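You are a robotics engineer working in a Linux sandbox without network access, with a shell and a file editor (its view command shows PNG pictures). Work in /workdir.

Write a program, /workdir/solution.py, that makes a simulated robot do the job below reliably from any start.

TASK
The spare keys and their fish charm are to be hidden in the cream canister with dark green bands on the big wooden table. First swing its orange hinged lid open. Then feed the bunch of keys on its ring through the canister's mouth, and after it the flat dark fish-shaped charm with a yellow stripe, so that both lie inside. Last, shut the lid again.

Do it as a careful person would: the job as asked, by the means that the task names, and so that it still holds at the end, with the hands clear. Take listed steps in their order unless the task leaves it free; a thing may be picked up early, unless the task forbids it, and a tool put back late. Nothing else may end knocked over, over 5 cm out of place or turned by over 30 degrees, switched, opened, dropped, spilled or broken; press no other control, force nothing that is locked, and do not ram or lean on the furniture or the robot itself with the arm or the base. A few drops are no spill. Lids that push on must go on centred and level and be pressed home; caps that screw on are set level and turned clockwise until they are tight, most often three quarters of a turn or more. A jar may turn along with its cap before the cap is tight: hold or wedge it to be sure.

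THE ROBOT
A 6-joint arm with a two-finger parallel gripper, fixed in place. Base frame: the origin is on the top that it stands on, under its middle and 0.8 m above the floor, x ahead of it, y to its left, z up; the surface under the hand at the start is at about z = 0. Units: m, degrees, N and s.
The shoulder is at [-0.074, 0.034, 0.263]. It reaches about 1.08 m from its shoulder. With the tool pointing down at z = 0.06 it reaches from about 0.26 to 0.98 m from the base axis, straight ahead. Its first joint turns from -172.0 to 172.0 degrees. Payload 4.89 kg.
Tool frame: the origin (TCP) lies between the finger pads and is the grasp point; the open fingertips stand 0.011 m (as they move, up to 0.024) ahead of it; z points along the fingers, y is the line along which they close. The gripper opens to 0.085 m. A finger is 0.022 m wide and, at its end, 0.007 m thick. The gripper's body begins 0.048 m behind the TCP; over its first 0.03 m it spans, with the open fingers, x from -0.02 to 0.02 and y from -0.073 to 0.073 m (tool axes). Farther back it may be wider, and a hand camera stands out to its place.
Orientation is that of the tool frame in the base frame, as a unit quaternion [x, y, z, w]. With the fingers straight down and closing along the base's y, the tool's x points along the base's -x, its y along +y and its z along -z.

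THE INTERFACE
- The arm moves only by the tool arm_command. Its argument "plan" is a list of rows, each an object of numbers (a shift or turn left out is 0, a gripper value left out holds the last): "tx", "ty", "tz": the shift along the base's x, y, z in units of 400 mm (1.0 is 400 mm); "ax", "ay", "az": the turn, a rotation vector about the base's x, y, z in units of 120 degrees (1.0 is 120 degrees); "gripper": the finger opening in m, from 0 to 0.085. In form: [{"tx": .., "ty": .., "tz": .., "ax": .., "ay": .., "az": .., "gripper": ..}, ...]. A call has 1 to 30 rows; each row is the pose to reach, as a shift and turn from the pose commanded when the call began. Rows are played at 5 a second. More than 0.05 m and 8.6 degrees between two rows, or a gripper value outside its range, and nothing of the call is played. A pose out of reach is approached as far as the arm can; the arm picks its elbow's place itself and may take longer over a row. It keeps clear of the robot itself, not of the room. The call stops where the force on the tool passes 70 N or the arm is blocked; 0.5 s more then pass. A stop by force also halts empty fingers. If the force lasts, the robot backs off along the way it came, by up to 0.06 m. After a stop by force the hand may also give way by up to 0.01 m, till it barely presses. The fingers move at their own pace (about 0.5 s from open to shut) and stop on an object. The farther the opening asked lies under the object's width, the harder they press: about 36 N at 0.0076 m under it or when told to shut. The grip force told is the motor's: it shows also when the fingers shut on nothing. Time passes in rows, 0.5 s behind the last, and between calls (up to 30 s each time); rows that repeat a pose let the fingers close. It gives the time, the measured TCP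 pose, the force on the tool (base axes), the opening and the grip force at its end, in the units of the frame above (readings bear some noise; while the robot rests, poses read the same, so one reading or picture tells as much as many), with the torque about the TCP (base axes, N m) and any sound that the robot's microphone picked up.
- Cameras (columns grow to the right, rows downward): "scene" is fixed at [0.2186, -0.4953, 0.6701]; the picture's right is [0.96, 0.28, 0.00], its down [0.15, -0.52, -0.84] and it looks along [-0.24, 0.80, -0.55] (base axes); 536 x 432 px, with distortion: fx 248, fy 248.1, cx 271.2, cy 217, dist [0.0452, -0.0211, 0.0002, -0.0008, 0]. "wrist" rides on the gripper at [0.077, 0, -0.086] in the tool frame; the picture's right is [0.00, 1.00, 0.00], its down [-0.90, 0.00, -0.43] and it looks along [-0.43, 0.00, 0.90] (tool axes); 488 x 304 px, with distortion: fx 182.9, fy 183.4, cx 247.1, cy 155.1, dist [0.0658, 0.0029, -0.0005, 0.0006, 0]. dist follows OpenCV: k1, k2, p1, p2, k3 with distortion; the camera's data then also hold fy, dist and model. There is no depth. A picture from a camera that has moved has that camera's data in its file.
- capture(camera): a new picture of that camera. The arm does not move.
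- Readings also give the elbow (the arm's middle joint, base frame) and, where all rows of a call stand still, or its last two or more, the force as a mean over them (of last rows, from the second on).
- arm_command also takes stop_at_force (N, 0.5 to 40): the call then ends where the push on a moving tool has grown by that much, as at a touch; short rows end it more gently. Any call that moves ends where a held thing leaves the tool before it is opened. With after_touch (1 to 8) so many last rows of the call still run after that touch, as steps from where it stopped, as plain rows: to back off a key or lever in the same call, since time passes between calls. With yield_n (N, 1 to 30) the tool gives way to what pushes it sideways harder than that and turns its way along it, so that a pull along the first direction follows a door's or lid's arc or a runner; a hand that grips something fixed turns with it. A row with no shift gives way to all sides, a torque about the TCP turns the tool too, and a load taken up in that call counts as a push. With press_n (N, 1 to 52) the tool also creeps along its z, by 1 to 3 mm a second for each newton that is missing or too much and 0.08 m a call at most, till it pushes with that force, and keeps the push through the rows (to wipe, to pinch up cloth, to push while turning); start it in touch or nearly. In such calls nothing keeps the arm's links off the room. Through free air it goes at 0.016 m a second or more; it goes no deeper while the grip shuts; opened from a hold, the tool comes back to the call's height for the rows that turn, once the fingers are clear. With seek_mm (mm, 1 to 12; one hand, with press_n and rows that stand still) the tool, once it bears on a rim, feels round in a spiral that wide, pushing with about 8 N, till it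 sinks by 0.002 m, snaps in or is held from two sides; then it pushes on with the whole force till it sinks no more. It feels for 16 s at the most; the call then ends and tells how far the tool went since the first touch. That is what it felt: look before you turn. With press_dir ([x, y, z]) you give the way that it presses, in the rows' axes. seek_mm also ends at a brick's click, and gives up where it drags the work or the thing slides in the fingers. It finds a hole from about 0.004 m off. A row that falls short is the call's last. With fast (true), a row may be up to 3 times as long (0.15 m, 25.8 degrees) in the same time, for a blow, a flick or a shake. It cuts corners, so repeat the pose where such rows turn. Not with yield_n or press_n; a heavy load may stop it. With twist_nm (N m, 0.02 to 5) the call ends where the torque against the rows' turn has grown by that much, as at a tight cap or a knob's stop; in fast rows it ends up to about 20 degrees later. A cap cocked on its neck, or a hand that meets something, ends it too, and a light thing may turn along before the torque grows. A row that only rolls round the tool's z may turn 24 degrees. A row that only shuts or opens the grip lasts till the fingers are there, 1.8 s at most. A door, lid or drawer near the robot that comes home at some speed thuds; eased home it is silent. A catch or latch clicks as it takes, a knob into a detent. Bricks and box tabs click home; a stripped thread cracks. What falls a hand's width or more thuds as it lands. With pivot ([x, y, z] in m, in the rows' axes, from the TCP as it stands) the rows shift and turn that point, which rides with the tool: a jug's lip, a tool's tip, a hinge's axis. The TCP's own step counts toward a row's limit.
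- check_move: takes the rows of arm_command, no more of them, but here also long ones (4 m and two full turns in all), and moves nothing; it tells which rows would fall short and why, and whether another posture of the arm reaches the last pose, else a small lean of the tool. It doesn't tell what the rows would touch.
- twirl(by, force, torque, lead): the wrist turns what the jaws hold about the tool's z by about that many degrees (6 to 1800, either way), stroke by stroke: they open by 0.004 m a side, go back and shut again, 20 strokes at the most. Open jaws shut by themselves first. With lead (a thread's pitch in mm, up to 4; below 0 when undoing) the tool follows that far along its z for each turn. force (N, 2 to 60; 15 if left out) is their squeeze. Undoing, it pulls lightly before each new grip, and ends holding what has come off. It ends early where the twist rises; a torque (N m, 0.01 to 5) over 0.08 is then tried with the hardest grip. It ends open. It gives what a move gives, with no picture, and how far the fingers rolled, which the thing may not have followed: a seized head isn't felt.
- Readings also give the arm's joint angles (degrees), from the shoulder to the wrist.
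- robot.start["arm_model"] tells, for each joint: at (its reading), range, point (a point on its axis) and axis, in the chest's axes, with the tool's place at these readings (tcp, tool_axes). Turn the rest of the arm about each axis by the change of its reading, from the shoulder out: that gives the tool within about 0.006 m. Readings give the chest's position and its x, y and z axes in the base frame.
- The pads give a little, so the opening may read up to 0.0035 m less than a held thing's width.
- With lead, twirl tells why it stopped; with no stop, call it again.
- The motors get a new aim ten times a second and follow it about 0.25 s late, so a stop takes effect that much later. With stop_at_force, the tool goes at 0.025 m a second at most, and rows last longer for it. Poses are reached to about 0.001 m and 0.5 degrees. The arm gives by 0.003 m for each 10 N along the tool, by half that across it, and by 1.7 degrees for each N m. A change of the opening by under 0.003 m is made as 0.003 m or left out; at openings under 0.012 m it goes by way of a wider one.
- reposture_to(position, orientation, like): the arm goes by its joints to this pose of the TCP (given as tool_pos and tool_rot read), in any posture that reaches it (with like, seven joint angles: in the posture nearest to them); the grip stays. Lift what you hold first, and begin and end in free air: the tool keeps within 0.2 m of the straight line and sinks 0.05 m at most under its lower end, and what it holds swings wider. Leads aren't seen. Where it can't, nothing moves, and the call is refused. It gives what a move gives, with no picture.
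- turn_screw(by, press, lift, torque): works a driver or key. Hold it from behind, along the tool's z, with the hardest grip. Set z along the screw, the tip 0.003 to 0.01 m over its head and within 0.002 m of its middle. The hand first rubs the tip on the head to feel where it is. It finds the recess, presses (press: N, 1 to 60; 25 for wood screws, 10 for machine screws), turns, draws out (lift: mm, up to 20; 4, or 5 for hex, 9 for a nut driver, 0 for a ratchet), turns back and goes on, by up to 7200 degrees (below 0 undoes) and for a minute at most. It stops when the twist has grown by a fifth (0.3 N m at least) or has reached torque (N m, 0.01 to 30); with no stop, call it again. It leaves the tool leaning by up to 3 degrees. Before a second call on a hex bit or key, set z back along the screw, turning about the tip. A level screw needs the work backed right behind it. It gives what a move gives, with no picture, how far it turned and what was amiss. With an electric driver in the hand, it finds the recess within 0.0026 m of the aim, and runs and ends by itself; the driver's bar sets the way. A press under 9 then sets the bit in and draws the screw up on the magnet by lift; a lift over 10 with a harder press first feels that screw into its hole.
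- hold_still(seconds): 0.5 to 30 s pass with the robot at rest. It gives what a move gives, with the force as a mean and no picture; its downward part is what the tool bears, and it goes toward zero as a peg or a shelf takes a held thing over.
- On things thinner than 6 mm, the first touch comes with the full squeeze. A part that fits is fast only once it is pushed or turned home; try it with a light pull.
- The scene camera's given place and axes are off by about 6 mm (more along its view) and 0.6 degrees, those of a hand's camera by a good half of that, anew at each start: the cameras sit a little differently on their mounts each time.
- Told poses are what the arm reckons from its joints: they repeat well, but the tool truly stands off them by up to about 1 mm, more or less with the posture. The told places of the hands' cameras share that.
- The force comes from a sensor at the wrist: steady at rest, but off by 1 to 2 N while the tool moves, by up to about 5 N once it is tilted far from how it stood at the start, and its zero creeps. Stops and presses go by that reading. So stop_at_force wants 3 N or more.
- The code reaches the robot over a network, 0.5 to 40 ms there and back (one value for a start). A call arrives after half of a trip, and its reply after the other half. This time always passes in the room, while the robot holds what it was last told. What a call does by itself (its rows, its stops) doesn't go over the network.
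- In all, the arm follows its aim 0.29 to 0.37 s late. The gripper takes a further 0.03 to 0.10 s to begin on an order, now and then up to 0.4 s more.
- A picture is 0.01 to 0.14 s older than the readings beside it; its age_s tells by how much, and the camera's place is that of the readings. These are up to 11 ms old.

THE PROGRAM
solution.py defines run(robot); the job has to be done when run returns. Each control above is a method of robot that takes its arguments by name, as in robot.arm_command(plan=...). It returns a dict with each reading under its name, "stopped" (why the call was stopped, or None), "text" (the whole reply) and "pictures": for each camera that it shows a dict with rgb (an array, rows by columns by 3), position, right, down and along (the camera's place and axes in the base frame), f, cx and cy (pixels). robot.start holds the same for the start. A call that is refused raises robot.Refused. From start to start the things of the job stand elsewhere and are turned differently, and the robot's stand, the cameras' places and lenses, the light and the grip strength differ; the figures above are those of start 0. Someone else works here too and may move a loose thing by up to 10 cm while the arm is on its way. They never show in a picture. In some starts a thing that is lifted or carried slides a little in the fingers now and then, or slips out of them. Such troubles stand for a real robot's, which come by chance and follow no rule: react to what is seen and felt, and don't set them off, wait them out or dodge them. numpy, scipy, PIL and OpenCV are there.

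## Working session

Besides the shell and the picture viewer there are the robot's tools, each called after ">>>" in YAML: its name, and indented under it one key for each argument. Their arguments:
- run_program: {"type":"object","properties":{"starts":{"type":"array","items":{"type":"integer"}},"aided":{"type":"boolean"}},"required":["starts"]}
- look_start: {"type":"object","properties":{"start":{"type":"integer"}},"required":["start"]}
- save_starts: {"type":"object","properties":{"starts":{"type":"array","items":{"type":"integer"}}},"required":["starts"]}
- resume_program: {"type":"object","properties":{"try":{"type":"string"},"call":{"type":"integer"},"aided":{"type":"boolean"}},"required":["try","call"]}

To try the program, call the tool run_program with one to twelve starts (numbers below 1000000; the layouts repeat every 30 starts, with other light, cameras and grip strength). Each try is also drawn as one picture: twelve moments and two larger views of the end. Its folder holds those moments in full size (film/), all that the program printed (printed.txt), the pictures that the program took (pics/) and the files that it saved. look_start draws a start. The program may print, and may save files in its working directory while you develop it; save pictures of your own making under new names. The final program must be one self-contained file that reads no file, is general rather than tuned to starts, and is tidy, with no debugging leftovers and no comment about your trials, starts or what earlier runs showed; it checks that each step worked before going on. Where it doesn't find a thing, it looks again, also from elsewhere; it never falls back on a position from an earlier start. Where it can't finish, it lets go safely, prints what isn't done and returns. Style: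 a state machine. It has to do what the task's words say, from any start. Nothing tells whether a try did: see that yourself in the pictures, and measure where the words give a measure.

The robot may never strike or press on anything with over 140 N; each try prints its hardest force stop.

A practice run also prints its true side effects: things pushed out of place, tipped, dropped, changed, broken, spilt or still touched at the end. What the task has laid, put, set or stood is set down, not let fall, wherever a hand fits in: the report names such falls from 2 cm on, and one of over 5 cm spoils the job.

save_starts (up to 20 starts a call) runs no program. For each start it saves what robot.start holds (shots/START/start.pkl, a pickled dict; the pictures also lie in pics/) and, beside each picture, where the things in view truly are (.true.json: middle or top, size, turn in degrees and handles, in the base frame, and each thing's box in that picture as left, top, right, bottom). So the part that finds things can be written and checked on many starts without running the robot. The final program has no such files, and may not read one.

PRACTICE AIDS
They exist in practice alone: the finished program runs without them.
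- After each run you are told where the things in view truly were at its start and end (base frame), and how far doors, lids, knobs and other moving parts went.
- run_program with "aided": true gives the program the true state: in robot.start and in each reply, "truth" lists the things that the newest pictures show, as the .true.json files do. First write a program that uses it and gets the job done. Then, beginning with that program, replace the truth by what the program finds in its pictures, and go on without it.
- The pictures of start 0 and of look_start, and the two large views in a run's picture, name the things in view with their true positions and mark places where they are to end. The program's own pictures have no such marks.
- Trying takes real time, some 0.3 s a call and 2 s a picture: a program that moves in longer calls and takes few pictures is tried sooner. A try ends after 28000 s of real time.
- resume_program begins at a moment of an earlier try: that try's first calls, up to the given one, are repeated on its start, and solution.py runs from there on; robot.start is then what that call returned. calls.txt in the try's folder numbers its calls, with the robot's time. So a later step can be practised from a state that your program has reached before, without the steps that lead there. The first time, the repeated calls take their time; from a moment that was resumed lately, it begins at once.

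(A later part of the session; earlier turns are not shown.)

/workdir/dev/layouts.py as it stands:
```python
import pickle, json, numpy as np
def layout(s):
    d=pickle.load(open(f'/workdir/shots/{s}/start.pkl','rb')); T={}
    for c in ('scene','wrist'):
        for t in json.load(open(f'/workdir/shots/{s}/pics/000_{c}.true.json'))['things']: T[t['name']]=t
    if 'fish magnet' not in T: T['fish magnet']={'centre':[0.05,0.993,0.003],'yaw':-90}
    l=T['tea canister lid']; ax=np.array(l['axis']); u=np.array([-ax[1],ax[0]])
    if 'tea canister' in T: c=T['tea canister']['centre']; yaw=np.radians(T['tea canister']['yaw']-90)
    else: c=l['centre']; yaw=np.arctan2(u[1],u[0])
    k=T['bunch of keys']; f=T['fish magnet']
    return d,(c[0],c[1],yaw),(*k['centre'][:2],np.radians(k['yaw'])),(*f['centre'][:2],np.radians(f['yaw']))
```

```bash
cd /workdir; cat src/20_kin* src/30_plan*
```

```text
# -------------------------------------------------------------------------- the arm's postures

SWING, REACH, HEIGHT, PITCH, LEAN, ROLL = range(6)


class Linkage:
    """Kinematics of the arm, elbow up.

    A posture is (first joint, reach and height of the wrist in the arm's plane, outward pitch and
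    sideways lean of the tool, last joint). Straight lines between postures stay within reach.
    """

    def __init__(self, start):
        model = start["arm_model"]
        chest = np.array(start["chest position"])
        hub, shoulder, _, elbow, wrist, knee, _ = np.array(model["point"]) + chest
        side, tool_z = np.array(model["axis"][1]), np.array(model["tool_axes"][2])
        to_tcp = np.array(model["tcp"]) + chest - knee

        def in_plane(v):
            return np.linalg.norm(v - (v @ side) * side)

        self.hub = hub
        self.upper_arm, self.forearm = in_plane(elbow - shoulder), in_plane(wrist - elbow)
        self.upper_side, self.fore_side, self.tool_side = [(p - hub) @ side for p in (shoulder, elbow, knee)]
        self.tool_length = to_tcp @ tool_z
        self.wrist_length = np.linalg.norm(to_tcp - self.tool_length * tool_z)
        self.swing_limit, self.roll_limit = [(model["range"][j][1] - 4) * DEG for j in (0, 6)]

    def _axes(self, postures):
        out, side = heading(postures[..., SWING]), heading(postures[..., SWING] + np.pi / 2)
        pitch, lean = postures[..., PITCH, None], postures[..., LEAN, None]
        link = out * np.cos(pitch) + UP * np.sin(pitch)
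        tool_z = (out * np.sin(pitch) - UP * np.cos(pitch)) * np.cos(lean) + side * np.sin(lean)
        wrist = self.hub + postures[..., REACH, None] * out + postures[..., HEIGHT, None] * UP
        return out, side, link, tool_z, wrist

    def poses(self, postures):
        _, side, link, tool_z, wrist = self._axes(postures)
        roll = postures[..., ROLL, None]
        tool_x = -link * np.cos(roll) - np.cross(tool_z, link) * np.sin(roll)
        tcp = wrist + self.tool_side * side + self.wrist_length * link + self.tool_length * tool_z
        poses = np.zeros(postures.shape[:-1] + (4, 4))
        poses[..., :3, :] = np.stack([tool_x, np.cross(tool_z, tool_x), tool_z, tcp], -1)
        poses[..., 3, 3] = 1
        return poses

    def postures(self, poses):
        tool_x, tool_z = poses[..., :3, 0], poses[..., :3, 2]
        neck = poses[..., :3, 3] - self.tool_length * tool_z - self.hub
        radius = np.maximum(np.hypot(neck[..., 0], neck[..., 1]), self.tool_side)
        swing = np.arctan2(neck[..., 1], neck[..., 0]) - np.arcsin(self.tool_side / radius)
        out, side = heading(swing), heading(swing + np.pi / 2)
        link = unit(np.cross(tool_z, side))
        wrist = neck - self.wrist_length * link
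        return np.stack([swing, (wrist * out).sum(-1), wrist[..., 2],
                         np.arctan2(link[..., 2], (link * out).sum(-1)),
                         np.arcsin(np.clip((tool_z * side).sum(-1), -1, 1)),
                         np.arctan2((np.cross(tool_x, link) * tool_z).sum(-1), -(tool_x * link).sum(-1))], -1)

    def allows(self, postures, spare=0.006):
        """Which postures lie within the arm's reach and its joints' ranges."""
        span = np.hypot(postures[..., REACH], postures[..., HEIGHT])
        return ((span < self.upper_arm + self.forearm - spare) & (postures[..., REACH] > 0.135 + spare)
                & (np.abs(postures[..., SWING]) < self.swing_limit)
                & (np.abs(postures[..., ROLL]) < self.roll_limit - 6 * spare)
                & (np.abs(postures[..., LEAN]) < 65 * DEG)
                & (postures[..., PITCH] > -60 * DEG) & (postures[..., PITCH] < 80 * DEG))

    def balls(self, postures):
        """Middles (..., n, 3) and radii (n) of balls that cover the arm from its elbow to the flange."""
        out, side, link, tool_z, wrist = self._axes(postures)
        span = np.hypot(postures[..., REACH], postures[..., HEIGHT])
        bend = (self.upper_arm ** 2 + span ** 2 - self.forearm ** 2) / (2 * self.upper_arm * span)
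        rise = np.arctan2(postures[..., HEIGHT], postures[..., REACH]) + np.arccos(np.clip(bend, -1, 1))
        elbow = self.hub + self.upper_arm * (out * np.cos(rise[..., None]) + UP * np.sin(rise[..., None]))
        knee = wrist + self.tool_side * side
        neck = knee + self.wrist_length * link
        rods = [(elbow + self.fore_side * side, elbow + self.upper_side * side, 4, 0.07),
                (elbow + self.fore_side * side, wrist + self.fore_side * side, 12, 0.064),
                (wrist - 0.015 * side, knee, 6, 0.056),
                (knee - 0.02 * link, neck, 5, 0.054),
                (neck - 0.02 * tool_z, neck + 0.06 * tool_z, 4, 0.046)]
        middles = np.concatenate([np.linspace(a, b, count, axis=-2) for a, b, count, _ in rods], -2)
        return middles, np.concatenate([np.full(count, radius) for _, _, count, radius in rods])


# ------------------------------------------------------------------------------------ planning

CLUTTER_HEIGHT = 0.15       # the hand travels above whatever else stands near the job
MAST_AT, MAST_RADIUS = (-0.097, -0.160), 0.025      # the pole on the robot's own stand
MARGIN = 0.010              # room kept between the robot and the canister
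HOVER = 0.05                # how far above a grasp the hand stops to look
MISS_COST = 0.8             # what a grip's cost grows by each time that it misses
TAB_OPENING = 0.04
PUSH_RADIUS = 0.088         # where the fingertips push the lid, from its hinge
PAD_END = np.array([(x * FINGER_HALF_WIDTH, 0, z) for x in np.linspace(-1, 1, 12) for z in np.linspace(-0.012, 0, 7)])


@dataclass(frozen=True, eq=False)
class Grasp:
    grip: Grip
    tilt: float
    pose: np.ndarray
    cost: float


class Planner:
    """Chooses tool poses that the arm reaches without meeting the canister, the mast or the fixed camera."""

    def __init__(self, start):
        self.linkage = Linkage(start)
        self.scene_camera = np.array(start["pictures"]["scene"]["position"])

    def room(self, postures, can, opening, held=None, lid_angles=None, free_tips=0.0):
        """Least distance to an obstacle in each posture; the front `free_tips` may touch the lid."""
        poses = self.linkage.poses(postures)
        middles, radii = self.linkage.balls(postures)
        room = (np.minimum(np.linalg.norm(middles - self.scene_camera, axis=-1) - 0.05,
                           np.linalg.norm(middles[..., :2] - MAST_AT, axis=-1) - MAST_RADIUS) - radii).min(-1)
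        if can is None:
            return room
        local = hand_points(round(opening, 3))
        local = local if held is None else np.concatenate([local, held])
        points = apply(poses, local)
        angles = None if lid_angles is None else lid_angles[:, None]
        behind_tips = local[:, 2] <= tip_length(opening) - free_tips if free_tips else slice(None)
        return np.minimum.reduce([
            room, can.body_distance(points).min(-1), can.lid_distance(points[:, behind_tips], angles).min(-1),
            (np.minimum(can.body_distance(middles), can.lid_distance(middles, angles)) - radii).min(-1)])

    def room_along(self, poses, can, opening, **options):
        """Least room on the way through these poses; negative if the arm cannot follow it."""
        postures = self.linkage.postures(poses)
        if not self.linkage.allows(postures).all() or np.abs(np.diff(postures[:, ROLL])).max(initial=0) > np.pi:
            return -1.0
        return self.room(postures, can, opening, **options).min()

    def lowest(self, postures, held=None):
        """The height of the lowest point of the hand and of what it holds."""
        local = hand_points(WIDE)[::5]
        local = np.concatenate([local, tip_corners(0.0)] + ([] if held is None else [held]))
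        return apply(self.linkage.poses(postures), local)[..., 2].min(-1)

    def raised(self, posture, floor, held):
        """The posture above this one with the hand over `floor`.

        Far out, the tool is pitched to stay within reach; close in, it is taken outward to keep the elbow off the mast.
        """
        pose = self.linkage.poses(posture)
        for pitch in np.arange(0, 50, 4) * DEG:
            axes = turn(heading(posture[SWING] - np.pi / 2), pitch) @ pose[:3, :3]
            lifted = self.linkage.postures(frame(pose[:3, 3], axes))
            lifted[ROLL] = posture[ROLL]
            lifted[HEIGHT] += max(0.0, floor - self.lowest(lifted, held))
            if self.linkage.allows(lifted, spare=0.002):
                outward = lifted + np.outer(np.arange(0, 0.2, 0.01), np.eye(6)[REACH])
                return outward[np.argmax(self.room(outward, None, WIDE) > 2.5 * MARGIN)]
        return None

    def between(self, stops, step):
        """Postures along the straight legs through these stops, close enough for one row each."""
        path = [stops[0]]
        for a, b in zip(stops[:-1], stops[1:]):
            tcp = self.linkage.poses(np.linspace(a, b, 25))[:, :3, 3]
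            length = 24 * np.linalg.norm(np.diff(tcp, axis=0), axis=1).max()
            change = np.abs(b - a)
            spin = np.hypot(change[SWING], change[PITCH]) + change[LEAN] + change[ROLL]
            count = int(np.ceil(max(length / step, spin / min(8 * DEG, step / 0.17))))
            path.extend(np.linspace(a, b, count + 1)[1:])

    def ways(self, first, last, held):
        """Lists of stops between two postures, each with the room that it should keep; the plainest first."""
        start, goal = self.linkage.poses(np.array([first, last]))[:, :2, 3]
        for need in (2 * MARGIN, MARGIN / 2):
            if np.linalg.norm(goal - start) < 0.04 and np.abs(last - first)[PITCH:].max() < 30 * DEG:
                yield [first, last], need
            for floor in np.arange(CLUTTER_HEIGHT, 0.32, 0.03):
                yield [first, self.raised(first, floor, held), self.raised(last, floor, held), last], need
        dice = np.random.default_rng(0)
        for _ in range(150):
            floor = dice.uniform(0.2, 0.3)
            leave, arrive = [end + dice.normal(size=6) * [0.06, 0.03, 0, 0.15, 0.15, 0] * dice.integers(2)
                             + [0, 0, 0.02, 0, 0, 0] for end in (first, last)]
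            across = [self.raised(stop, floor, held) for stop in (leave, arrive)]
            yield [first, leave, *across, arrive, last], MARGIN / 2

    def route(self, start, goal, can, opening, held=None, step=0.04):
        """Postures from `start` to `goal`: up over the clutter and the canister, across and down."""
        ends = self.linkage.postures(np.array([start, goal]))
        leaving, arriving = self.room(ends, can, opening, held) - 0.002
        bottom = self.lowest(ends, held).min() - 0.01

        def is_free(leg, least):
            samples = self.between(leg, 0.012)
            return (self.linkage.allows(samples, spare=0.0).all() and self.lowest(samples, held).min() > bottom
                    and all(self.room(samples[k::3], can, opening, held).min(initial=1) > least for k in range(3)))

        if self.linkage.allows(ends[1], spare=0.002) and arriving > 0:
            for stops, need in self.ways(*ends, held):
                half = len(stops) // 2 - 1
                limits = [leaving] * half + [need if half else min(leaving, arriving)] + [arriving] * half
                if (all(stop is not None for stop in stops)
                        and all(is_free(stops[k:k + 2], min(need, limit)) for k, limit in enumerate(limits))):
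                    return self.between(stops, step)
        raise Setback("there is no free way to the next place")

    def could_meet(self, postures, can, opening, held):
        """In which postures the robot would be in the canister's way if someone were to shift it."""
        if can is None:
            return np.zeros(len(postures), bool)
        return (self.room(postures, can, opening, held) < 0.1) & (self.lowest(postures, held) < can.height + 0.01)

    def grasp(self, thing, can, grip, tilt, least_room=MARGIN / 2):
        """This pinch with the fingertips on the table, or None if there is no room for it."""
        axes = pointing_down(thing.yaw + grip.yaw, tilt)
        pad = (PAD_END + [0, 0, tip_length(grip.width)]) @ axes.T
        bottom = pad[:, 2].min()
        contact = pad[pad[:, 2] < bottom + thing.shape.edge].mean(0)
        tcp = apply(thing.pose, np.array([[grip.x, grip.y, 0]]))[0] - contact
        pose = frame([tcp[0], tcp[1], -bottom], axes)
        if apply(pose, HAND_BODY)[:, 2].min() < MARGIN:
            return None
        way_down = line(shifted(pose, HOVER * UP), shifted(pose, -0.001 * UP), 0.018)
        room = self.room_along(way_down, can, grip.opening)
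        if room < least_room:
            return None
        posture = self.linkage.postures(pose)
        tight = max(0.0, 1 - room / (2.5 * MARGIN))
        stretched = not self.linkage.allows(posture, spare=0.02)
        hanging = (thing.pose[:3, 3] - pose[:3, 3]) @ axes[:, 2] - tip_length(grip.width)
        return Grasp(grip, tilt, pose, grip.cost + (tilt / (25 * DEG)) ** 2 + 8 * tight ** 2 + 0.5 * stretched
                     + 60 * max(0.0, -hanging - 0.004) + 0.05 * abs(posture[ROLL]))

    def best_grasp(self, thing, can, misses):
        """The easiest way to pinch a lying thing, or None; grips that have missed count for less."""
        choices = [(grip.cost + MISS_COST * misses[grip] + (tilt / 25) ** 2, grip, tilt)
                   for grip in thing.shape.grips for tilt in range(-60, 61, 3) if abs(tilt) >= grip.least_tilt]
        best, least = None, np.inf
        for bound, grip, tilt in sorted(choices, key=lambda choice: choice[0]):
            if bound > least:
                break
            grasp = self.grasp(thing, can, grip, tilt * DEG)
            if grasp and grasp.cost + MISS_COST * misses[grip] < least:
                best, least = grasp, grasp.cost + MISS_COST * misses[grip]
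        return best

    def view(self, spot, height, can, now, points=None, roll=None, held=None):
        """A tool pose that puts the camera about `height` over `spot`, with `points` in its sight."""
        roll = self.linkage.postures(now)[ROLL] if roll is None else roll
        inward = unit((self.linkage.hub - spot) * [1, 1, 0])
        poses, costs = [], []
        for back, lower in itertools.product((0, 0.05, 0.1, 0.17, 0.25), (0, 0.04)):
            eye = spot + (height - lower) * UP + back * inward
            aim = turn(np.cross(inward, UP), -np.arctan2(back, height - lower))
            for yaw, tilt in itertools.product(np.arange(0, 360, 15), (0, 7, 14, 21)):
                axes = aim @ pointing_down(yaw * DEG, tilt * DEG)
                poses.append(frame(eye - axes @ CAMERA_AT, axes))
                costs.append(12 * back + 15 * lower + abs(tilt - 11) / 25)
        poses = np.array(poses)
        postures = self.linkage.postures(poses)
        costs = np.array(costs) + 0.4 * np.abs(postures[:, ROLL] - roll)
        points = spot[None] if points is None else points
        costs += 12 * (1 - np.array([in_sight(pose, points, can) for pose in poses]))
        floor = min(height - 0.13, CLUTTER_HEIGHT)
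        for k in np.argsort(costs):
            if (self.linkage.allows(postures[k]) and self.lowest(postures[k], held) > floor
                    and all(self.room(postures[[k]], can, width, held)[0] > 2 * MARGIN for width in (0.0, WIDE))):
                return poses[k]
        raise Setback("no place to look from")

    def lookout(self, bearing):
        """A high pose near the robot's own base, looking outward along `bearing`."""
        postures = np.array([[bearing - 11 * DEG, reach, 0.325, 14 * DEG, 0, 0]
                             for reach in np.arange(0.29, 0.5, 0.02)])
        return self.linkage.poses(postures[np.argmax(self.room(postures, None, WIDE) > 2.5 * MARGIN)])

    def lid_lift(self, can, end):
        """The poses that pinch the lid's tab by its sides and swing it to `end`: (way in, swing, way out)."""
        angles = np.linspace(can.angle, end, 21)
        choices = itertools.product(range(-30, 31, 10), (0, 4, -4, 8, -8, 16, -16, 24, -24), (1, -1))
        for offset, lean, side in sorted(choices, key=lambda c: (c[0] / 20) ** 2 + (c[1] / 3) ** 2 - 0.35 * c[2]):
            pitch = max(angles.mean() + offset * DEG, 0.0)
            axes = pointing_down(np.pi * (side > 0), side * pitch, lean * DEG)
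            depth = 0.007 * np.cos(2 * min(pitch, 45 * DEG)) + 0.01 * abs(np.sin(lean * DEG))
            on_tab = np.array([HINGE_BACK + LID_RADIUS + 0.003, 0, LID_THICKNESS / 2 - depth])
            on_tip = [side * FINGER_HALF_WIDTH * min(2 - pitch / (45 * DEG), 1), 0, tip_length(TAB_WIDTH)]
            hold = frame(on_tab - axes @ on_tip, axes)
            clear = shifted(hold, -0.045 * axes[:, 2])
            swing = np.array([can.lid_frame(angle) @ hold for angle in angles])
            before, after = can.lid_frame() @ clear, can.lid_frame(end) @ clear
            if self.room_along(np.concatenate([[before], swing, [after]]), can, TAB_OPENING, free_tips=0.04,
                               lid_angles=np.r_[can.angle, angles, end]) > 0.001:
                return before, swing, after
        raise Setback("the lid's tab is out of reach")

    def lid_push(self, can, end):
        """Poses that take the shut fingertips along the lid's arc and so push it to `end`."""
        side = np.sign(can.angle - end)
        angles = np.linspace(can.angle + side * (24 if side < 0 else 17) * DEG, end, 30)
        lids = [can.lid_frame(angle) for angle in angles]
        lid_angles = np.minimum(angles, can.angle) if side > 0 else np.maximum(angles, can.angle)
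        across = np.cross(UP, unit((can.foot - self.linkage.hub) * [1, 1, 0]))
        best = None
        for skew, outward, trail in itertools.product((0, 180, 15, 165, -15, -165), (0, 8, 16, 24, 32), (0, 12)):
            axes = (turn(across, -outward * DEG) @ turn(lids[0][:3, 1], -side * trail * DEG)
                    @ pointing_down(can.yaw + skew * DEG))
            corners = tip_corners(0.0) @ axes.T
            middle = corners.mean(0)
            poses = []
            for lid in lids:
                gap = ((middle - corners) @ (side * lid[:3, 2])).max()
                touch = [PUSH_RADIUS, 0, LID_THICKNESS + gap if side > 0 else -gap]
                poses.append(frame(apply(lid, np.array([touch]))[0] - middle, axes))
            path = np.array([shifted(poses[0], 0.05 * UP)] + poses)
            room = self.room_along(path, can, 0.0, free_tips=0.055, lid_angles=np.r_[can.angle, lid_angles])
            cost = (outward / 16) ** 2 + abs(np.sin(skew * DEG)) + 0.2 * (trail == 0) + 0.3 * (skew > 90)
            if room > 0.002 and (best is None or cost < best[0]):
                best = cost, path
        if best is None:
            raise Setback("the lid is out of reach")
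        return best[1]

    def feeding(self, can, held, opening, like=None):
        """Poses (over the mouth, as deep as the hand fits) that take the held points inside, or None."""
        across = np.cross(UP, unit((can.foot - self.linkage.hub) * [1, 1, 0]))
        choices = [] if like is None else [(-2.0, like[:3, :3])]
        choices += [(0.0, turn(across, -outward * DEG) @ pointing_down(can.yaw + skew * DEG, tilt * DEG))
                    for skew, tilt, outward in itertools.product(range(-120, 121, 20), range(-40, 41, 10), (0, 10))]
        entering = np.concatenate([held, tip_corners(opening), tip_corners(opening) - [0, 0, 0.012]])
        options = []
        for cost, axes in choices:
            middle, radius = cv2.minEnclosingCircle((entering @ axes.T)[:, :2].astype(np.float32) * 1000)
            over = frame([can.x - middle[0] / 1000, can.y - middle[1] / 1000,
                          RIM_HEIGHT + 0.035 - (entering @ axes[2]).min()], axes)
            posture = self.linkage.postures(over)
            if radius / 1000 < MOUTH_RADIUS - 0.002 and self.linkage.allows(posture):
                options.append((cost + 0.15 * radius + 2 * slant(over) + 0.1 * abs(posture[ROLL]), over))
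        best = None
        depths = np.arange(0, 0.1, 0.004)
        for cost, over in sorted(options, key=lambda option: option[0]):
            if best is not None and cost + 30 * 0.085 > best[0]:
                break
            postures = self.linkage.postures(np.array([shifted(over, -depth * UP) for depth in depths]))
            room = self.room(postures, can, opening)
            fits = np.argmin(np.r_[(room > 0.004) & self.linkage.allows(postures), False])
            deep = shifted(over, -depths[max(fits - 1, 0)] * UP)
            height = apply(deep, held)[:, 2].mean()
            cost += 30 * height + 2 * max(0.0, 1 - room[0] / 0.025)
            if height < RIM_HEIGHT - 0.015 and (best is None or cost < best[0]):
                best = cost, over, deep
        return best and best[1:]


def in_sight(pose, points, can):
    """The share of the points that the hand's camera sees, clear of the fingers and the canister."""
    eye = apply(pose, CAMERA_AT[None])[0]
    x, y, z = ((points - eye) @ pose[:3, :3]).T
    depth, down = -0.43 * x + 0.903 * z, -0.903 * x - 0.43 * z
    seen = (np.abs(y) < 1.1 * depth) & (down > -0.72 * depth) & (down < 0.11 * depth)
    if can is not None and points[:, 2].max() < RIM_HEIGHT / 2:
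        rays = np.linspace(points, eye, 30)
        seen &= can.distance(rays[2:]).min(0) > 0.006
    return seen.mean()
```

```bash
cd /workdir; cat src/40_picture* src/50_sight* src/60_arm*
```

```text
# ------------------------------------------------------------------------------------ pictures

ORANGE, CREAM = range(2)


def ramp(value, start, end):
    return np.clip((value - start) / (end - start), 0, 1)


def paints(rgb):
    """How much each pixel looks like the lid's orange and like the body's cream."""
    red, green, blue = np.moveaxis(rgb + 1, -1, 0)
    hue, saturation = (green - blue) / np.maximum(red - blue, 1), 1 - blue / red
    orange = ramp(np.abs(hue - 0.33), 0.19, 0.08) * ramp(saturation, 0.5, 0.68) * ramp(red, 30, 60)
    cream = ramp(saturation, 0.5, 0.38) * ramp(green / red, 0.72, 0.82) * ramp(green, 40, 80)
    return np.dstack([orange, cream]).astype(np.float32)


class Picture:
    """A camera's picture with its place; `tool` and `opening` are given for the hand's camera."""

    def __init__(self, shot, tool=None, opening=WIDE):
        self.shot, self.tool = shot, tool
        self.axes = np.array([shot["right"], shot["down"], shot["along"]], float)
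        self.eye, self.mount_error = np.array(shot["position"], float), np.zeros(3)
        self.rgb = np.asarray(shot["rgb"], np.float32)
        self.paints = paints(cv2.GaussianBlur(self.rgb, (0, 0), 0.6))
        self.clear = np.ones(self.rgb.shape[:2], np.uint8)
        if tool is not None:
            for finger in finger_sections(opening):
                for near, far in zip(finger[:4], finger[1:5]):
                    self.hide(apply(tool, np.concatenate([near, far])))
            self.clear[int(self.project(apply(tool, np.array([[0.02, 0.0, -0.04]])))[0, 1]):] = 0
            self.clear = cv2.erode(self.clear, np.ones((13, 13), np.uint8))

    def hide(self, points):
        """Leave out the part of the picture that a convex body with these corners covers."""
        cv2.fillConvexPoly(self.clear, cv2.convexHull(self.project(points).round().astype(np.int32)), 0)

    def correct(self, mount_error):
        """Allow for how far the hand's camera sits from its told place (tool axes)."""
        self.eye = np.array(self.shot["position"]) + self.tool[:3, :3] @ mount_error
        self.mount_error = mount_error.copy()
        return self

    def project(self, points):
        """Pixel positions; points behind the camera or far off its axis land outside the picture."""
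        x, y, depth = np.moveaxis((points - self.eye) @ self.axes.T, -1, 0)
        depth = np.maximum(depth, 1e-6)
        x, y = x / depth, y / depth
        k1, k2, p1, p2, k3 = self.shot["dist"]
        square = x * x + y * y
        far_off = np.maximum(1, np.sqrt(square) / 2)
        x, y, square = x / far_off, y / far_off, square / far_off ** 2
        gain = 1 + square * (k1 + square * (k2 + square * k3))
        column = self.shot["cx"] + self.shot["f"] * (x * gain + 2 * p1 * x * y + p2 * (square + 2 * x * x))
        row = self.shot["cy"] + self.shot["fy"] * (y * gain + 2 * p2 * x * y + p1 * (square + 2 * y * y))
        return np.stack([column, row], -1).astype(np.float32)

    def sample(self, points, image=None):
        """The picture's values at a two-dimensional array of points, and which of them it shows."""
        pixels = self.project(points)
        values = cv2.remap(self.rgb if image is None else image, pixels, None, cv2.INTER_LINEAR,
                           borderMode=cv2.BORDER_REPLICATE)
        return values, cv2.remap(self.clear, pixels, None, cv2.INTER_NEAREST) > 0


def level_grid(middle, radius, spacing, yaw=0.0):
    """A square of points round `middle`; columns run along `yaw` and rows to the left of it."""
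    steps = np.arange(-round(radius / spacing), round(radius / spacing) + 1) * spacing
    return middle + steps[None, :, None] * heading(yaw) + steps[:, None, None] * heading(yaw + np.pi / 2)


# ----------------------------------------------------------------- seeing the keys and the fish

PATTERN_RADIUS = 0.042


def tints(rgb):
    """How grey, dark, blue and yellow each pixel is; the table's wood is none of these."""
    red, green, blue = np.moveaxis(rgb + 4, -1, 0)
    return np.dstack([ramp(blue / red, 0.55, 0.8), 0.7 * ramp(np.maximum(red, blue), 125, 85),
                      1.5 * ramp(blue / red, 1.05, 1.4) * ramp(green / red, 0.85, 1.0),
                      1.5 * ramp(green / red, 0.8, 0.88) * ramp(blue / green, 0.62, 0.48)]).astype(np.float32)


@lru_cache(maxsize=None)
def face_tints(shape, face):
    """The tints of a face on bare wood, at two pixels a millimetre."""
    half = round(2000 * PATTERN_RADIUS)
    rgb = np.full((2 * half + 1, 2 * half + 1, 3), WOOD, np.float32)
    for colour, corners in shape.faces[face]:
        cv2.fillPoly(rgb, [np.int32(16 * (2 * corners + half))], colour, shift=4)
    return tints(rgb)


def pattern(shape, face, yaw, spacing):
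    """The tints of a turned face on a level grid of this spacing."""
    fine = cv2.GaussianBlur(face_tints(shape, face), (0, 0), 1200 * spacing)
    grid = level_grid(np.zeros(3), PATTERN_RADIUS, spacing, -yaw)[..., :2]
    return cv2.remap(fine, np.float32(2000 * (grid + PATTERN_RADIUS)), None, cv2.INTER_LINEAR)


def top_view(picture, can, middle, radius, spacing):
    """The tints on a level grid round `middle`; blank where the fingers or the canister hide them."""
    grid = level_grid(middle, radius, spacing)
    rgb, shown = picture.sample(grid)
    for points in (can.foot + np.concatenate([circle(BODY_RADIUS, z, 16) for z in (0, RIM_HEIGHT)]),
                   apply(can.lid_frame(), LID_POINTS)):
        points = points[points[:, 2] < picture.eye[2] - 0.005]
        if len(points):
            rays = points - picture.eye
            beyond = picture.eye + rays * (middle[2] - picture.eye[2]) / rays[:, 2:]
            hidden = np.zeros(shown.shape, np.uint8)
            cv2.fillConvexPoly(hidden, cv2.convexHull(np.int32((beyond - grid[0, 0])[:, :2] / spacing)), 1)
            shown &= hidden == 0
    return grid, cv2.GaussianBlur(tints(rgb) * shown[..., None], (0, 0), 0.5)


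def best_match(shape, view, faces, yaws, spacing):
    """(likeness, thing) for the place, face and turn that match a top view best."""
    grid, seen = view
    best = (0.0, None)
    for face, yaw in itertools.product(faces, yaws):
        wanted = pattern(shape, face, yaw, spacing)
        wanted -= wanted.mean((0, 1))
        size = len(wanted)
        inner = slice(size // 2, -(size // 2))
        mean, square = [cv2.blur(image, (size, size))[inner, inner] for image in (seen, seen ** 2)]
        spread = np.sqrt(np.maximum(square - mean ** 2, 0).sum(-1) + 0.01) * size
        likeness = cv2.matchTemplate(seen, wanted, cv2.TM_CCORR) / (spread * np.linalg.norm(wanted))
        _, top, _, (column, row) = cv2.minMaxLoc(likeness)
        if top > best[0]:
            x, y, _ = grid[row + size // 2, column + size // 2]
            best = top, Lying(shape, x, y, yaw, face)
    return best


def find(shape, picture, can, around, radius, faces, least):
    """The thing, if the picture shows it on the table near `around` with at least this likeness."""
    level = (shape.height - 0.002) * UP
    view = top_view(picture, can, around * [1, 1, 0] + level, radius + PATTERN_RADIUS, 0.003)
    likeness, thing = best_match(shape, view, faces, np.arange(0, 360, 15) * DEG, 0.003)
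    for spacing, step in ((0.0015, 4), (0.0006, 1)):
        if likeness < 0.6 * least:
            return None
        view = top_view(picture, can, [thing.x, thing.y, 0] + level, PATTERN_RADIUS + 4 * spacing, spacing)
        likeness, thing = best_match(shape, view, [thing.face], thing.yaw + np.arange(-3, 4) * step * DEG, spacing)
    if likeness < least:
        return None
    marked = mark_shift(thing, picture, np.eye(4), 0.015) is not None
    return thing if marked or likeness > 0.78 else None


def mark_shift(thing, picture, motion, radius):
    """How far the thing's coloured mark lies from where it would be after `motion`; None if it does not show."""
    wanted = pattern(thing.shape, thing.face, thing.yaw, 0.001)[..., thing.shape.mark]
    if not wanted.any():
        return None
    expected = np.average(level_grid(thing.pose[:3, 3], PATTERN_RADIUS, 0.001).reshape(-1, 3), 0, wanted.ravel())
    grid = level_grid(expected, radius, 0.001)
    rgb, shown = picture.sample(apply(motion, grid))
    seen = tints(rgb)[..., thing.shape.mark] * shown
    if seen.sum() < 0.15 * wanted.sum():
        return None
    return np.average(grid.reshape(-1, 3), 0, seen.ravel() ** 2) - expected


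def canister_floor(picture, can):
    """The colours on the canister's floor, in its own frame, and where the floor shows."""
    grid = level_grid(can.foot + (FLOOR_HEIGHT + 0.004) * UP, 0.045, 0.0015, can.yaw)
    rgb, shown = picture.sample(grid)
    return rgb, shown & (np.linalg.norm(grid - can.foot, axis=-1) < 0.04)


def has_arrived(shape, floor, earlier_floor):
    """Whether the floor shows the thing's mark, or at least details that it did not show before."""
    def details(rgb, shown):
        level = np.log(rgb[..., 1] + 10)
        return (cv2.GaussianBlur(level, (0, 0), 1) - cv2.GaussianBlur(level, (0, 0), 3)) * shown

    rgb, shown = floor
    brightened = rgb * 150 / np.percentile(rgb, 90)
    mark = (tints(brightened)[..., shape.mark] * shown).sum()
    now = details(*floor)
    before = np.zeros_like(now) if earlier_floor is None else details(*earlier_floor)
    change = np.sqrt(cv2.matchTemplate(np.pad(before, 3), now, cv2.TM_SQDIFF).min() / shown.sum())
    return mark > 50 or change > 0.085


def bare_table(picture, can, radius):
    """Spots round the canister where the picture shows nothing but wood within `radius`."""
    grid = level_grid(can.foot, 0.42, 0.003)
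    rgb, shown = picture.sample(grid)
    red, green, blue = np.moveaxis(rgb + 1, -1, 0)
    wood = shown & (green / red > 0.62) & (green / red < 0.92) & (blue / green > 0.45) & (blue / green < 0.8)
    if not wood.any():
        return []
    level = np.log(green)
    wood &= green > 0.7 * np.median(green[wood])
    wood &= np.abs(cv2.GaussianBlur(level, (0, 0), 1.0) - cv2.GaussianBlur(level, (0, 0), 4)) < 0.08
    wood &= np.linalg.norm(grid - picture.eye, axis=-1) < 0.45
    room = cv2.distanceTransform(np.pad(wood, 1).astype(np.uint8), cv2.DIST_L2, 3)[1:-1, 1:-1] * 0.003
    return grid[::7, ::7][room[::7, ::7] > radius]


# ------------------------------------------------------------------------------------- the arm

SHIFT_UNIT, TURN_UNIT, ROWS_PER_CALL = 0.4, 120 * DEG, 20
TOUCH_FORCE, WARY_FORCE = 4.0, 7.0
HELD_BACK = 0.0035          # a miss of this size, with no force on the tool, means that a link touches something


class Arm:
    """The robot's controls in terms of tool poses."""

    def __init__(self, robot):
        self.robot = robot
        self.note(robot.start)
        self.aim = self.pose

    def note(self, reply):
        self.pose = frame(reply["tool_pos"], Rotation.from_quat(reply["tool_rot"]).as_matrix())
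        self.opening = reply["opening"]
        return reply

    def row(self, pose):
        shift = (pose[:3, 3] - self.aim[:3, 3]) / SHIFT_UNIT
        twist = Rotation.from_matrix(pose[:3, :3] @ self.aim[:3, :3].T).as_rotvec() / TURN_UNIT
        return dict(zip(("tx", "ty", "tz", "ax", "ay", "az"), map(float, (*shift, *twist))))

    def command(self, poses, fingers, **options):
        """One call through the poses; tells why it was stopped, if it was."""
        try:
            reply = self.robot.arm_command(plan=[{**self.row(pose), **fingers} for pose in poses], **options)
        except self.robot.Refused as refusal:
            raise Setback(f"a move was refused: {refusal}") from None
        self.note(reply)
        self.aim = self.pose if reply["stopped"] else poses[-1]
        return reply["stopped"]

    def follow(self, poses, opening=None, touch=None):
        """Go through the poses. With `touch` (N), stop at a touch and tell whether there was one."""
        fingers = {} if opening is None else {"gripper": float(opening)}
        options = {} if touch is None else {"stop_at_force": touch}
        for part in np.array_split(poses, -(-len(poses) // ROWS_PER_CALL)):
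            way_back = [*part[-2::-1], self.aim]
            stopped = self.command(part, fingers, **options)
            if stopped and touch:
                return True
            if stopped:
                raise Setback(f"a move was stopped: {stopped}")
            if np.linalg.norm(self.pose[:3, 3] - self.aim[:3, 3]) > HELD_BACK:
                self.command(way_back, {})
                self.aim = self.pose
                raise Setback("something holds the arm back")
        return False

    def go(self, goal, step=0.02, **options):
        return self.follow(line(self.aim, goal, step), **options)

    def retrace(self, poses):
        """Go back a little along poses that the tool has been following."""
        here = np.abs(poses - self.pose).max((1, 2)).argmin()
        for pose in poses[max(here - 2, 0):max(here, 1)][::-1]:
            self.go(pose)

    def rise(self, height):
        self.go(shifted(self.aim, height * UP))

    def set_fingers(self, opening):
        self.command([self.aim] * 2, {"gripper": float(opening)})

    def photograph(self):
        reply = self.robot.capture(camera="wrist")
        return Picture(reply["pictures"]["wrist"], self.pose, self.opening)
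```

```bash
cd /workdir; cat src/45_cansight*; ls runs | tail -40; cat dev/build.sh; cat dev/exp_edge.py
```

```text
# ------------------------------------------------------------------------- seeing the canister

def lid_outline():
    """Points round the lid and its tab, and the outward directions there, in the lid's frame."""
    around = heading(np.linspace(15, 345, 44) * DEG)
    points, normals = [[HINGE_BACK, 0, 0] + LID_RADIUS * around], [around]
    for side in (-1, 1):
        points.append([(x, side * TAB_WIDTH / 2, 0) for x in TAB_END - np.linspace(0.002, 0.011, 5)])
        normals.append([(0, side, 0)] * 5)
    points.append([(TAB_END, y, 0) for y in np.linspace(-0.008, 0.008, 6)])
    normals.append([(1, 0, 0)] * 6)
    return np.concatenate(points), np.concatenate(normals)


LID_POINTS, LID_NORMALS = lid_outline()


def outline(can, eye):
    """The canister's outline as seen from `eye`: points, outward directions, and the paint inside."""
    lid = can.lid_frame()
    eye_at_lid = (eye - lid[:3, 3]) @ lid[:3, :3]
    edge_shows = ((eye_at_lid - LID_POINTS) * LID_NORMALS).sum(-1) > 0
    lid_points = apply(lid, LID_POINTS + np.outer(edge_shows != (eye_at_lid[2] > 0), LID_THICKNESS * UP))
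    lid_normals = LID_NORMALS @ lid[:3, :3].T

    around = circle(1.0, count=48)
    offset = (eye - can.foot) * [1, 1, 0]
    wall_shows = around @ offset > BODY_RADIUS
    points = can.foot + BODY_RADIUS * around + np.outer(~wall_shows, RIM_HEIGHT * UP)
    normals, tangents = around, np.cross(UP, around)
    if np.linalg.norm(offset) > 1.3 * BODY_RADIUS:
        grazing = np.arccos(BODY_RADIUS / np.linalg.norm(offset))
        sides = heading(np.arctan2(offset[1], offset[0]) + np.repeat([-grazing, grazing], 12))
        heights = np.outer(np.tile(np.linspace(0.01, 0.12, 12), 2), UP)
        points = np.concatenate([points, can.foot + BODY_RADIUS * sides + heights])
        normals, tangents = np.concatenate([normals, sides]), np.concatenate([tangents, np.tile(UP, (24, 1))])
    at_lid = (points - lid[:3, 3]) @ lid[:3, :3]
    part = at_lid[:, 2] / (at_lid[:, 2] - eye_at_lid[2])
    crossing = at_lid + part[:, None] * (eye_at_lid - at_lid)
    beside_lid = np.hypot(crossing[:, 0] - HINGE_BACK, crossing[:, 1]) > LID_RADIUS + 0.002
    free = (part < -0.02) | (part > 1) | beside_lid

    points, normals = np.concatenate([lid_points, points[free]]), np.concatenate([lid_normals, normals[free]])
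    across = unit(np.cross(np.concatenate([np.cross(lid[:3, 2], lid_normals), tangents[free]]), eye - points))
    outward = across * np.sign((across * normals).sum(-1, keepdims=True))
    return points, outward, np.where(np.arange(len(points)) < len(lid_points), ORANGE, CREAM)


def paint_match(picture, can, gap, shifts=np.zeros((1, 3))):
    """For each shift of the canister and each paint: at how many points of its outline the paint
    shows `gap` inside and not `gap` outside, and how many points are in the picture."""
    points, outward, paint = outline(can, picture.eye)
    points = points + shifts[:, None]
    inner, inner_shown = picture.sample(points - gap * outward, picture.paints)
    outer, outer_shown = picture.sample(points + gap * outward, picture.paints)
    counted = (inner_shown & outer_shown)[..., None] * np.eye(2)[paint]
    return (counted * (inner - outer)).sum(1), counted.sum(1)


def search(picture, can, radius, gap):
    """(score, canister) for the best shift of `can` within `radius`."""
    shifts = level_grid(np.zeros(3), radius, gap).reshape(-1, 3)
    matched, count = paint_match(picture, can, gap, shifts)
    scores = matched.sum(-1) / (count.sum(-1) + 30)
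    x, y, _ = can.foot + shifts[scores.argmax()]
    return scores.max(), replace(can, x=x, y=y)


def spot_canister(picture):
    """Look all over the arm's reach for an orange disc on top of a cream body; None if there is none."""
    spots = level_grid(np.zeros(3), 1.12, 0.008)
    score = np.zeros(spots.shape[:2])
    for point, outward in zip(circle(LID_RADIUS, LID_TOP, 8), circle(0.009, count=8)):
        inner, shown = picture.sample(spots + point - outward, picture.paints)
        score += shown * (inner - picture.sample(spots + point + outward, picture.paints)[0])[..., ORANGE]
    reach = np.linalg.norm(spots, axis=-1)
    peaks = (score == cv2.dilate(score, np.ones((7, 7)))) & (reach > 0.3) & (reach < 1.12)
    best = 0.1, None
    for x, y, _ in spots[peaks][np.argsort(-score[peaks])[:40]]:
        can = search(picture, Canister(x, y), 0.018, 0.0045)[1]
        matched, count = paint_match(picture, can, 0.0045)
        likeness = np.maximum(matched[0] / (count[0] + 8), 0).prod()
        if likeness > best[0]:
            best = likeness, can
    return best[1]


def edges(picture, can, reach):
    """Where the picture's colour edges lie, within `reach` pixels of the canister's outline.

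    Gives how each outline point moves outward with (x, y, yaw, lid angle, the camera's place on the
    hand), how far outward its edge lies, both in pixels, and how clear that edge is.
    """
    points, outward, paint = outline(can, picture.eye)
    pixel = np.linalg.norm(points - picture.eye, axis=-1, keepdims=True) / picture.shot["f"]
    steps = np.arange(-reach - 2, reach + 2.1, 0.2)
    profiles = points[:, None] + (pixel * steps)[..., None] * outward[:, None]
    rgb, shown = picture.sample(profiles)
    painted = picture.sample(profiles, picture.paints)[0][np.arange(len(points)), :, paint]
    contrast = np.linalg.norm(rgb[:, 15:-5] - rgb[:, 5:-15], axis=-1)
    strength = contrast * (0.35 + painted[:, :-20]) * (1.2 - painted[:, 20:])
    offsets = steps[10:-10][(strength / (1 + (steps[10:-10] / reach) ** 2)).argmax(-1)]
    lid, of_lid = can.lid_frame(), (paint == ORANGE)[:, None]
    motions = [*np.eye(3)[:2], of_lid * np.cross(UP, points - can.foot),
               of_lid * np.cross(points - lid[:3, 3], lid[:3, 1]), *-picture.tool[:3, :3].T]
    slopes = np.column_stack([(motion * outward).sum(-1) for motion in motions]) / pixel
    keep = shown.all(-1)
    return slopes[keep], offsets[keep], ramp(strength.max(-1), 8, 50)[keep]


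def snap(pictures, can, turns=(0, 0), mount_slack=0.0):
    """Fit the canister to the pictures' edges: (canister, the camera's mount error, whether it fits well).

    `turns` says by how many degrees its yaw and its lid's angle may well be off.
    """
    slack = np.r_[0.01, 0.01, np.multiply(turns, DEG), [mount_slack] * 3] + 1e-6
    start = np.r_[can.x, can.y, can.yaw, can.angle, pictures[0].mount_error]
    values = start.copy()
    for reach in (9, 6, 4, 3, 2, 2):
        found = [edges(picture.correct(values[4:]), Canister(*values[:4]), reach) for picture in pictures]
        slopes, offsets, clearness = map(np.concatenate, zip(*found))
        step = np.zeros(7)
        for scale in (reach, reach / 2, reach / 4):
            weighted = slopes.T * clearness / (1 + ((offsets - slopes @ step) / scale) ** 2) ** 2
            step = np.linalg.solve(weighted @ slopes + np.diag(slack ** -2.0),
                                   weighted @ offsets + (start - values) / slack ** 2)
        values += step
    fitting = (clearness * (np.abs(offsets - slopes @ step) < 1)).sum()
    return Canister(*values[:3], max(values[3], 0.0)), values[4:], fitting > max(0.55 * len(offsets), 30)


def best_turn(pictures, can, name, choices, gap, least_gain=0.0):
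    """The canister with that choice for its yaw or its lid's angle which the paints bear out best."""
    def score(trial):
        return sum(paint_match(picture, trial, gap)[0].sum() for picture in pictures)

    best = max((replace(can, **{name: choice}) for choice in choices), key=score)
    return best if score(best) >= score(can) + least_gain else can


def best_yaw(pictures, can, gap):
    """As glare can hide the lid's tab, the yaw changes only if the pictures clearly speak for it."""
    return best_turn(pictures, can, "yaw", wrap(can.yaw + np.arange(-180, 180, 2) * DEG), gap, 6.0)


def measure_shut_canister(pictures, guess):
    """(canister, the camera's mount error) from two pictures taken with the hand turned about, or None."""
    first, second = [search(picture, guess, 0.11, 0.005)[1] for picture in pictures]
    can = replace(first, x=(first.x + second.x) / 2, y=(first.y + second.y) / 2)
    can = snap(pictures, can, mount_slack=0.004)[0]
    can, mount_error, fits = snap(pictures, best_yaw(pictures, can, 0.002), (5, 0), 0.004)
    return (can, mount_error) if fits and np.linalg.norm(mount_error[:2]) < 0.009 else None


def follow_canister(picture, can):
    """The canister, with its lid as it was, wherever this picture shows it nearby; else None."""
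    seen, _, fits = snap([picture], search(picture, can, 0.11, 0.006)[1], (1, 1))
    return seen if fits else None


def canister_is_missing(picture, can):
    """Whether the picture shows the canister's place without it."""
    matched, count = paint_match(picture, can, 0.006)
    return count.sum() > 35 and matched.sum() < 0.2 * count.sum()


def survey_canister(picture, can):
    """The canister's place, turn and lid angle from a picture that shows all of it; else None."""
    angles = np.arange(0, 121, 2) * DEG
    seen = max((search(picture, replace(can, angle=angle), 0.13, 0.007) for angle in (can.angle, *angles[::9])),
               key=lambda item: item[0])[1]
    for gap in (0.005, 0.003):
        seen = best_turn([picture], seen, "angle", angles, gap)
        seen, _, fits = snap([picture], best_yaw([picture], seen, gap), (4, 4))
    return seen if fits else None


029_start84
029_start85
029_start88
029_start89
030_start18
030_start19
030_start56
030_start63
030_start66
030_start76
030_start84
030_start88
031_start116
031_start56
031_start90
031_start91
031_start92
031_start93
031_start94
031_start95
031_start96
031_start97
031_start98
031_start99
032_start200
032_start201
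032_start202
032_start203
032_start204
032_start205
032_start206
032_start207
032_start208
032_start209
032_start210
032_start211
033_start208
033_start63
033_start64
033_start66
#!/bin/bash
# usage: build.sh [log] [truth] ...
cd /workdir; cat src/[0-9]*.py > /tmp/t.py; cp /tmp/t.py solution.py
for x in "$@"; do cat dev/$x.py >> solution.py; done
python3 -m py_compile solution.py && wc -l solution.py
import sys; sys.path[:0]=['/workdir/dev','/tmp']
from t import *
from layouts import layout
def table(f):
    # table frame: u towards the edge, v along it; origin at the fish
    u=heading(f[2]+np.pi/2); return u
for s in range(30):
    d,c,k,f=layout(s); P=Planner(d); u=heading(f[2]+np.pi/2); v=heading(f[2]+np.pi); o=np.array([f[0],f[1],0])
    K=Lying(KEYS,*k); can=Canister(*c,WIDE_OPEN); cork=o-0.08*u-0.363*v
    g=P.best_grasp(K,can,Counter()); h=Held(K,g.pose,g.grip.width); over,_=P.feeding(can,h.points,h.width+RELEASE)
    r=P.route(shifted(g.pose,HOVER*UP),over,can,h.width,h.points,0.025); T=P.linkage.poses(r); pts=apply(T,h.points).mean(1)
    e=0.11-(pts-o)@u
    print('%2d keys-edge %.3f can-edge %.3f keys-cork %.3f keys-can %.3f | rows %2d max z %.3f  min edge %.3f  turn %3.0f  hinge towards keys %.1f'%(s,0.11-(K.pose[:3,3]-o)@u,0.11-(can.foot-o)@u,np.linalg.norm(K.pose[:2,3]-cork[:2]),np.linalg.norm(K.pose[:2,3]-can.foot[:2]),len(r),pts[:,2].max(),e.min(),abs(r[-1,ROLL]-r[0,ROLL])/DEG,-heading(can.yaw)@unit(K.pose[:3,3]-can.foot)))
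```

```bash
cd /workdir; for r in runs/033*; do echo == $r; ls $r; cat $r/printed.txt | head -20; done; diff solution.py dev/solution_v1.py && echo same; ls dev; for r in runs/032*; do echo == $r; cat $r/printed.txt | head; done
```

```text
== runs/033_start208
calls.txt
film
film.png
log.pkl
log.txt
pics
printed.txt
solution.py
middle FAIL the bunch of keys slipped out of the fingers z 0.067
middle w 8.4 force 22.3 | [32.  1. 22.] 1 | [32.  1. 22.] 1 | [32.  1. 22.] 1
outer w 8.4 force 22.8 | [ 35. -11.  21.] 0 | [ 35. -11.  21.] 0 | [ 35. -11.  21.] 0
middle w 8.4 force 22.4 | [33.  0. 22.] 0 | [33.  0. 21.] 0 | [33.  0. 22.] 0
MOVED call 79 t 127 find_thing bunch of keys [0.325, 0.317] -31.0 -> [0.347, 0.327] -22.0 tool [0.36 0.33 0.02] [0.36 0.33 0.08]
outer FAIL the bunch of keys slipped out of the fingers z 0.075
outer w 8.4 force 23.1 | [ 35. -11.  22.] 0 | [ 34. -11.  21.] 0 | [ 35. -10.  21.] 0
middle w 8.4 force 22.2 | [33.  0. 21.] 0 | [33.  1. 22.] 0 | [33.  0. 22.] 0
outer w 8.4 force 23.3 | [ 36. -11.  21.] 0 | [ 36. -11.  22.] 0 | [ 36. -11.  21.] 0
middle FAIL the bunch of keys slipped out of the fingers z 0.064
middle w 8.7 force 22.3 | [33.  0. 21.] 0 | [33. -0. 22.] 0 | [33.  0. 22.] 0
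outer w 8.4 force 22.9 | [ 35. -11.  21.] 0 | [ 35. -11.  21.] 0 | [ 35. -11.  21.] 0
middle w 8.7 force 22.9 | [33.  1. 22.] 0 | [32.  0. 21.] 0 | [32. -0. 21.] 0
outer w 8.4 force 22.7 | [ 34. -10.  21.] 0 | [ 35. -11.  21.] 0 | [ 35. -11.  22.] 0
middle w 8.7 force 22.7 | [32.  0. 21.] 0 | [32.  1. 22.] 0 | [32.  1. 22.] 0
outer w 8.4 force 22.8 | [ 35. -11.  22.] 0 | [ 35. -11.  22.] 0 | [ 35. -10.  22.] 0
outer FAIL the bunch of keys slipped out of the fingers z 0.060
outer w 8.4 force 22.9 | [ 35. -11.  22.] 0 | [ 35. -10.  22.] 0 | [ 34. -11.  22.] 0
== runs/033_start63
calls.txt
film
film.png
log.pkl
log.txt
pics
printed.txt
solution.py
middle w 8.8 force 42.7 | [32.  1. 21.] 1 | [32.  1. 21.] 1 | [32.  0. 21.] 1
outer w 8.5 force 42.9 | [ 35. -11.  22.] 0 | [ 34. -11.  22.] 0 | [ 34. -11.  22.] 0
middle w 8.8 force 43.3 | [32. -0. 22.] 0 | [33.  0. 22.] 0 | [32. -0. 21.] 0
MOVED call 66 t 104 find_thing bunch of keys [0.264, 0.412] 16.0 -> [0.266, 0.417] 20.0 tool [0.28 0.45 0.02] [0.28 0.44 0.07]
outer FAIL the bunch of keys slipped out of the fingers z 0.065
MOVED call 76 t 121 find_thing bunch of keys [0.267, 0.417] 20.0 -> [0.278, 0.441] 31.0 tool [0.28 0.45 0.02] [0.28 0.45 0.07]
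outer FAIL the bunch of keys slipped out of the fingers z 0.075
MOVED call 86 t 140 find_thing bunch of keys [0.279, 0.441] 31.0 -> [0.281, 0.448] 30.0 tool [0.28 0.48 0.02] [0.28 0.47 0.08]
outer FAIL the bunch of keys slipped out of the fingers z 0.075
middle w 8.8 force 43.3 | [32.  1. 22.] 0 | [32.  0. 22.] 0 | [32.  0. 21.] 0
outer w 8.5 force 42.9 | [ 34. -10.  21.] 0 | [ 33. -11.  21.] 0 | [ 33. -11.  21.] 0
middle w 8.8 force 42.7 | [32.  1. 21.] 0 | [32.  0. 22.] 0 | [32.  0. 21.] 0
outer FAIL the bunch of keys slipped out of the fingers z 0.130
outer FAIL the bunch of keys slipped out of the fingers z 0.063
outer w 8.5 force 42.4 | [ 37. -11.  22.] 180 | [ 37. -11.  21.] 180 | [ 37. -12.  22.] 180
middle w 8.5 force 42.7 | [35. -0. 21.] 180 | [35. -1. 21.] 180 | [34. -0. 21.] 180
outer w 8.5 force 43.5 | [ 36. -12.  21.] 180 | [ 37. -12.  21.] 180 | [ 37. -12.  22.] 180
middle w 8.8 force 42.8 | [34. -1. 21.] 180 | [34.  0. 21.] 180 | [33. -0. 22.] 180
outer w 8.5 force 42.7 | [ 37. -12.  22.] 180 | [ 37. -12.  22.] 180 | [ 37. -12.  21.] 180
== runs/033_start64
calls.txt
film
film.png
log.pkl
log.txt
pics
printed.txt
solution.py
middle w 8.8 force 24.8 | [33.  1. 21.] 1 | [33.  1. 21.] 1 | [33.  1. 21.] 1
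outer w 8.5 force 24.2 | [ 36. -10.  21.] 1 | [ 36. -10.  20.] 1 | [ 36. -10.  21.] 1
middle w 8.8 force 24.5 | [34.  2. 22.] 0 | [34.  1. 21.] 0 | [34.  1. 21.] 0
outer w 8.5 force 25.0 | [ 35. -10.  22.] 0 | [35. -9. 21.] 0 | [ 35. -10.  22.] 0
middle w 8.8 force 24.7 | [32.  1. 21.] 0 | [33.  1. 21.] 0 | [33.  1. 21.] 0
outer w 8.5 force 25.0 | [ 36. -10.  21.] 0 | [ 36. -10.  20.] 0 | [ 36. -10.  21.] 0
middle w 8.8 force 24.9 | [32.  1. 21.] 1 | [32.  1. 21.] 1 | [32.  1. 21.] 1
outer w 8.5 force 24.3 | [ 35. -10.  22.] 0 | [ 35. -10.  22.] 0 | [ 35. -10.  21.] 0
middle w 8.8 force 24.8 | [33.  1. 22.] 0 | [33.  2. 21.] 0 | [33.  2. 22.] 0
outer w 8.5 force 24.6 | [ 35. -10.  21.] 0 | [ 36. -10.  21.] 0 | [ 36. -10.  21.] 0
middle w 8.8 force 24.6 | [32.  1. 21.] 0 | [32.  1. 22.] 0 | [32.  1. 22.] 0
outer w 8.5 force 24.6 | [ 36. -10.  20.] 0 | [ 36. -10.  21.] 0 | [ 36. -10.  21.] 0
== runs/033_start66
calls.txt
film
film.png
log.pkl
log.txt
pics
printed.txt
solution.py
Traceback (most recent call last):
  File "solution.py", line 1678, in run
    job.find_canister(); job.measure_canister()
                         ~~~~~~~~~~~~~~~~~~~~^^
  File "solution.py", line 1649, in g
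    return f(self)
  File "solution.py", line 1308, in measure_canister
    top = self.can.foot + LID_TOP * UP
          ^^^^^^^^^^^^^
AttributeError: 'NoneType' object has no attribute 'foot'
same
base.py
brief.py
build.sh
cal.pkl
data.py
exp1.py
exp_edge.py
exp_edge2.py
exp_head.py
exp_hold.py
exp_keys.py
exp_lift.py
exp_route.py
exp_slide.py
exp_slip.py
hard.pkl
inside.py
layouts.py
log.py
mont.py
ref_fish.npy
ref_keys.npy
showpics.py
sim2.py
sim3.py
sim4.py
sim5.py
sim_moved.py
solution_v1.py
test_can.py
test_find.py
test_fit.py
truth.py
verify.py
vis.py
== runs/032_start200
== runs/032_start201
CHECK_CANISTER: the canister does not show clearly
== runs/032_start202
LIFT_LID: the fingers missed the tab
CHECK_CANISTER: the canister has to be looked at in its new place
FEED: the bunch of keys caught on the rim
== runs/032_start203
PICK: the fingers missed the bunch of keys
== runs/032_start204
== runs/032_start205
== runs/032_start206
LIFT_LID: the canister is not where it was
FEED: the bunch of keys slipped out of the fingers
FIND_THING: the bunch of keys cannot be found
FIND_THING: the bunch of keys cannot be found
FIND_THING: the bunch of keys cannot be found
FIND_THING: the bunch of keys cannot be found
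FIND_THING: the bunch of keys cannot be found
FIND_THING: the bunch of keys cannot be found
FIND_THING: the bunch of keys cannot be found
FIND_THING: the bunch of keys cannot be found
== runs/032_start207
== runs/032_start208
FEED: the bunch of keys slipped out of the fingers
FEED: the bunch of keys slipped out of the fingers
PICK: the bunch of keys slipped out of the fingers
PICK: the fingers missed the bunch of keys
== runs/032_start209
== runs/032_start210
== runs/032_start211
FIND_CANISTER: there is no free way to the next place
LIFT_LID: the canister is not where it was
```

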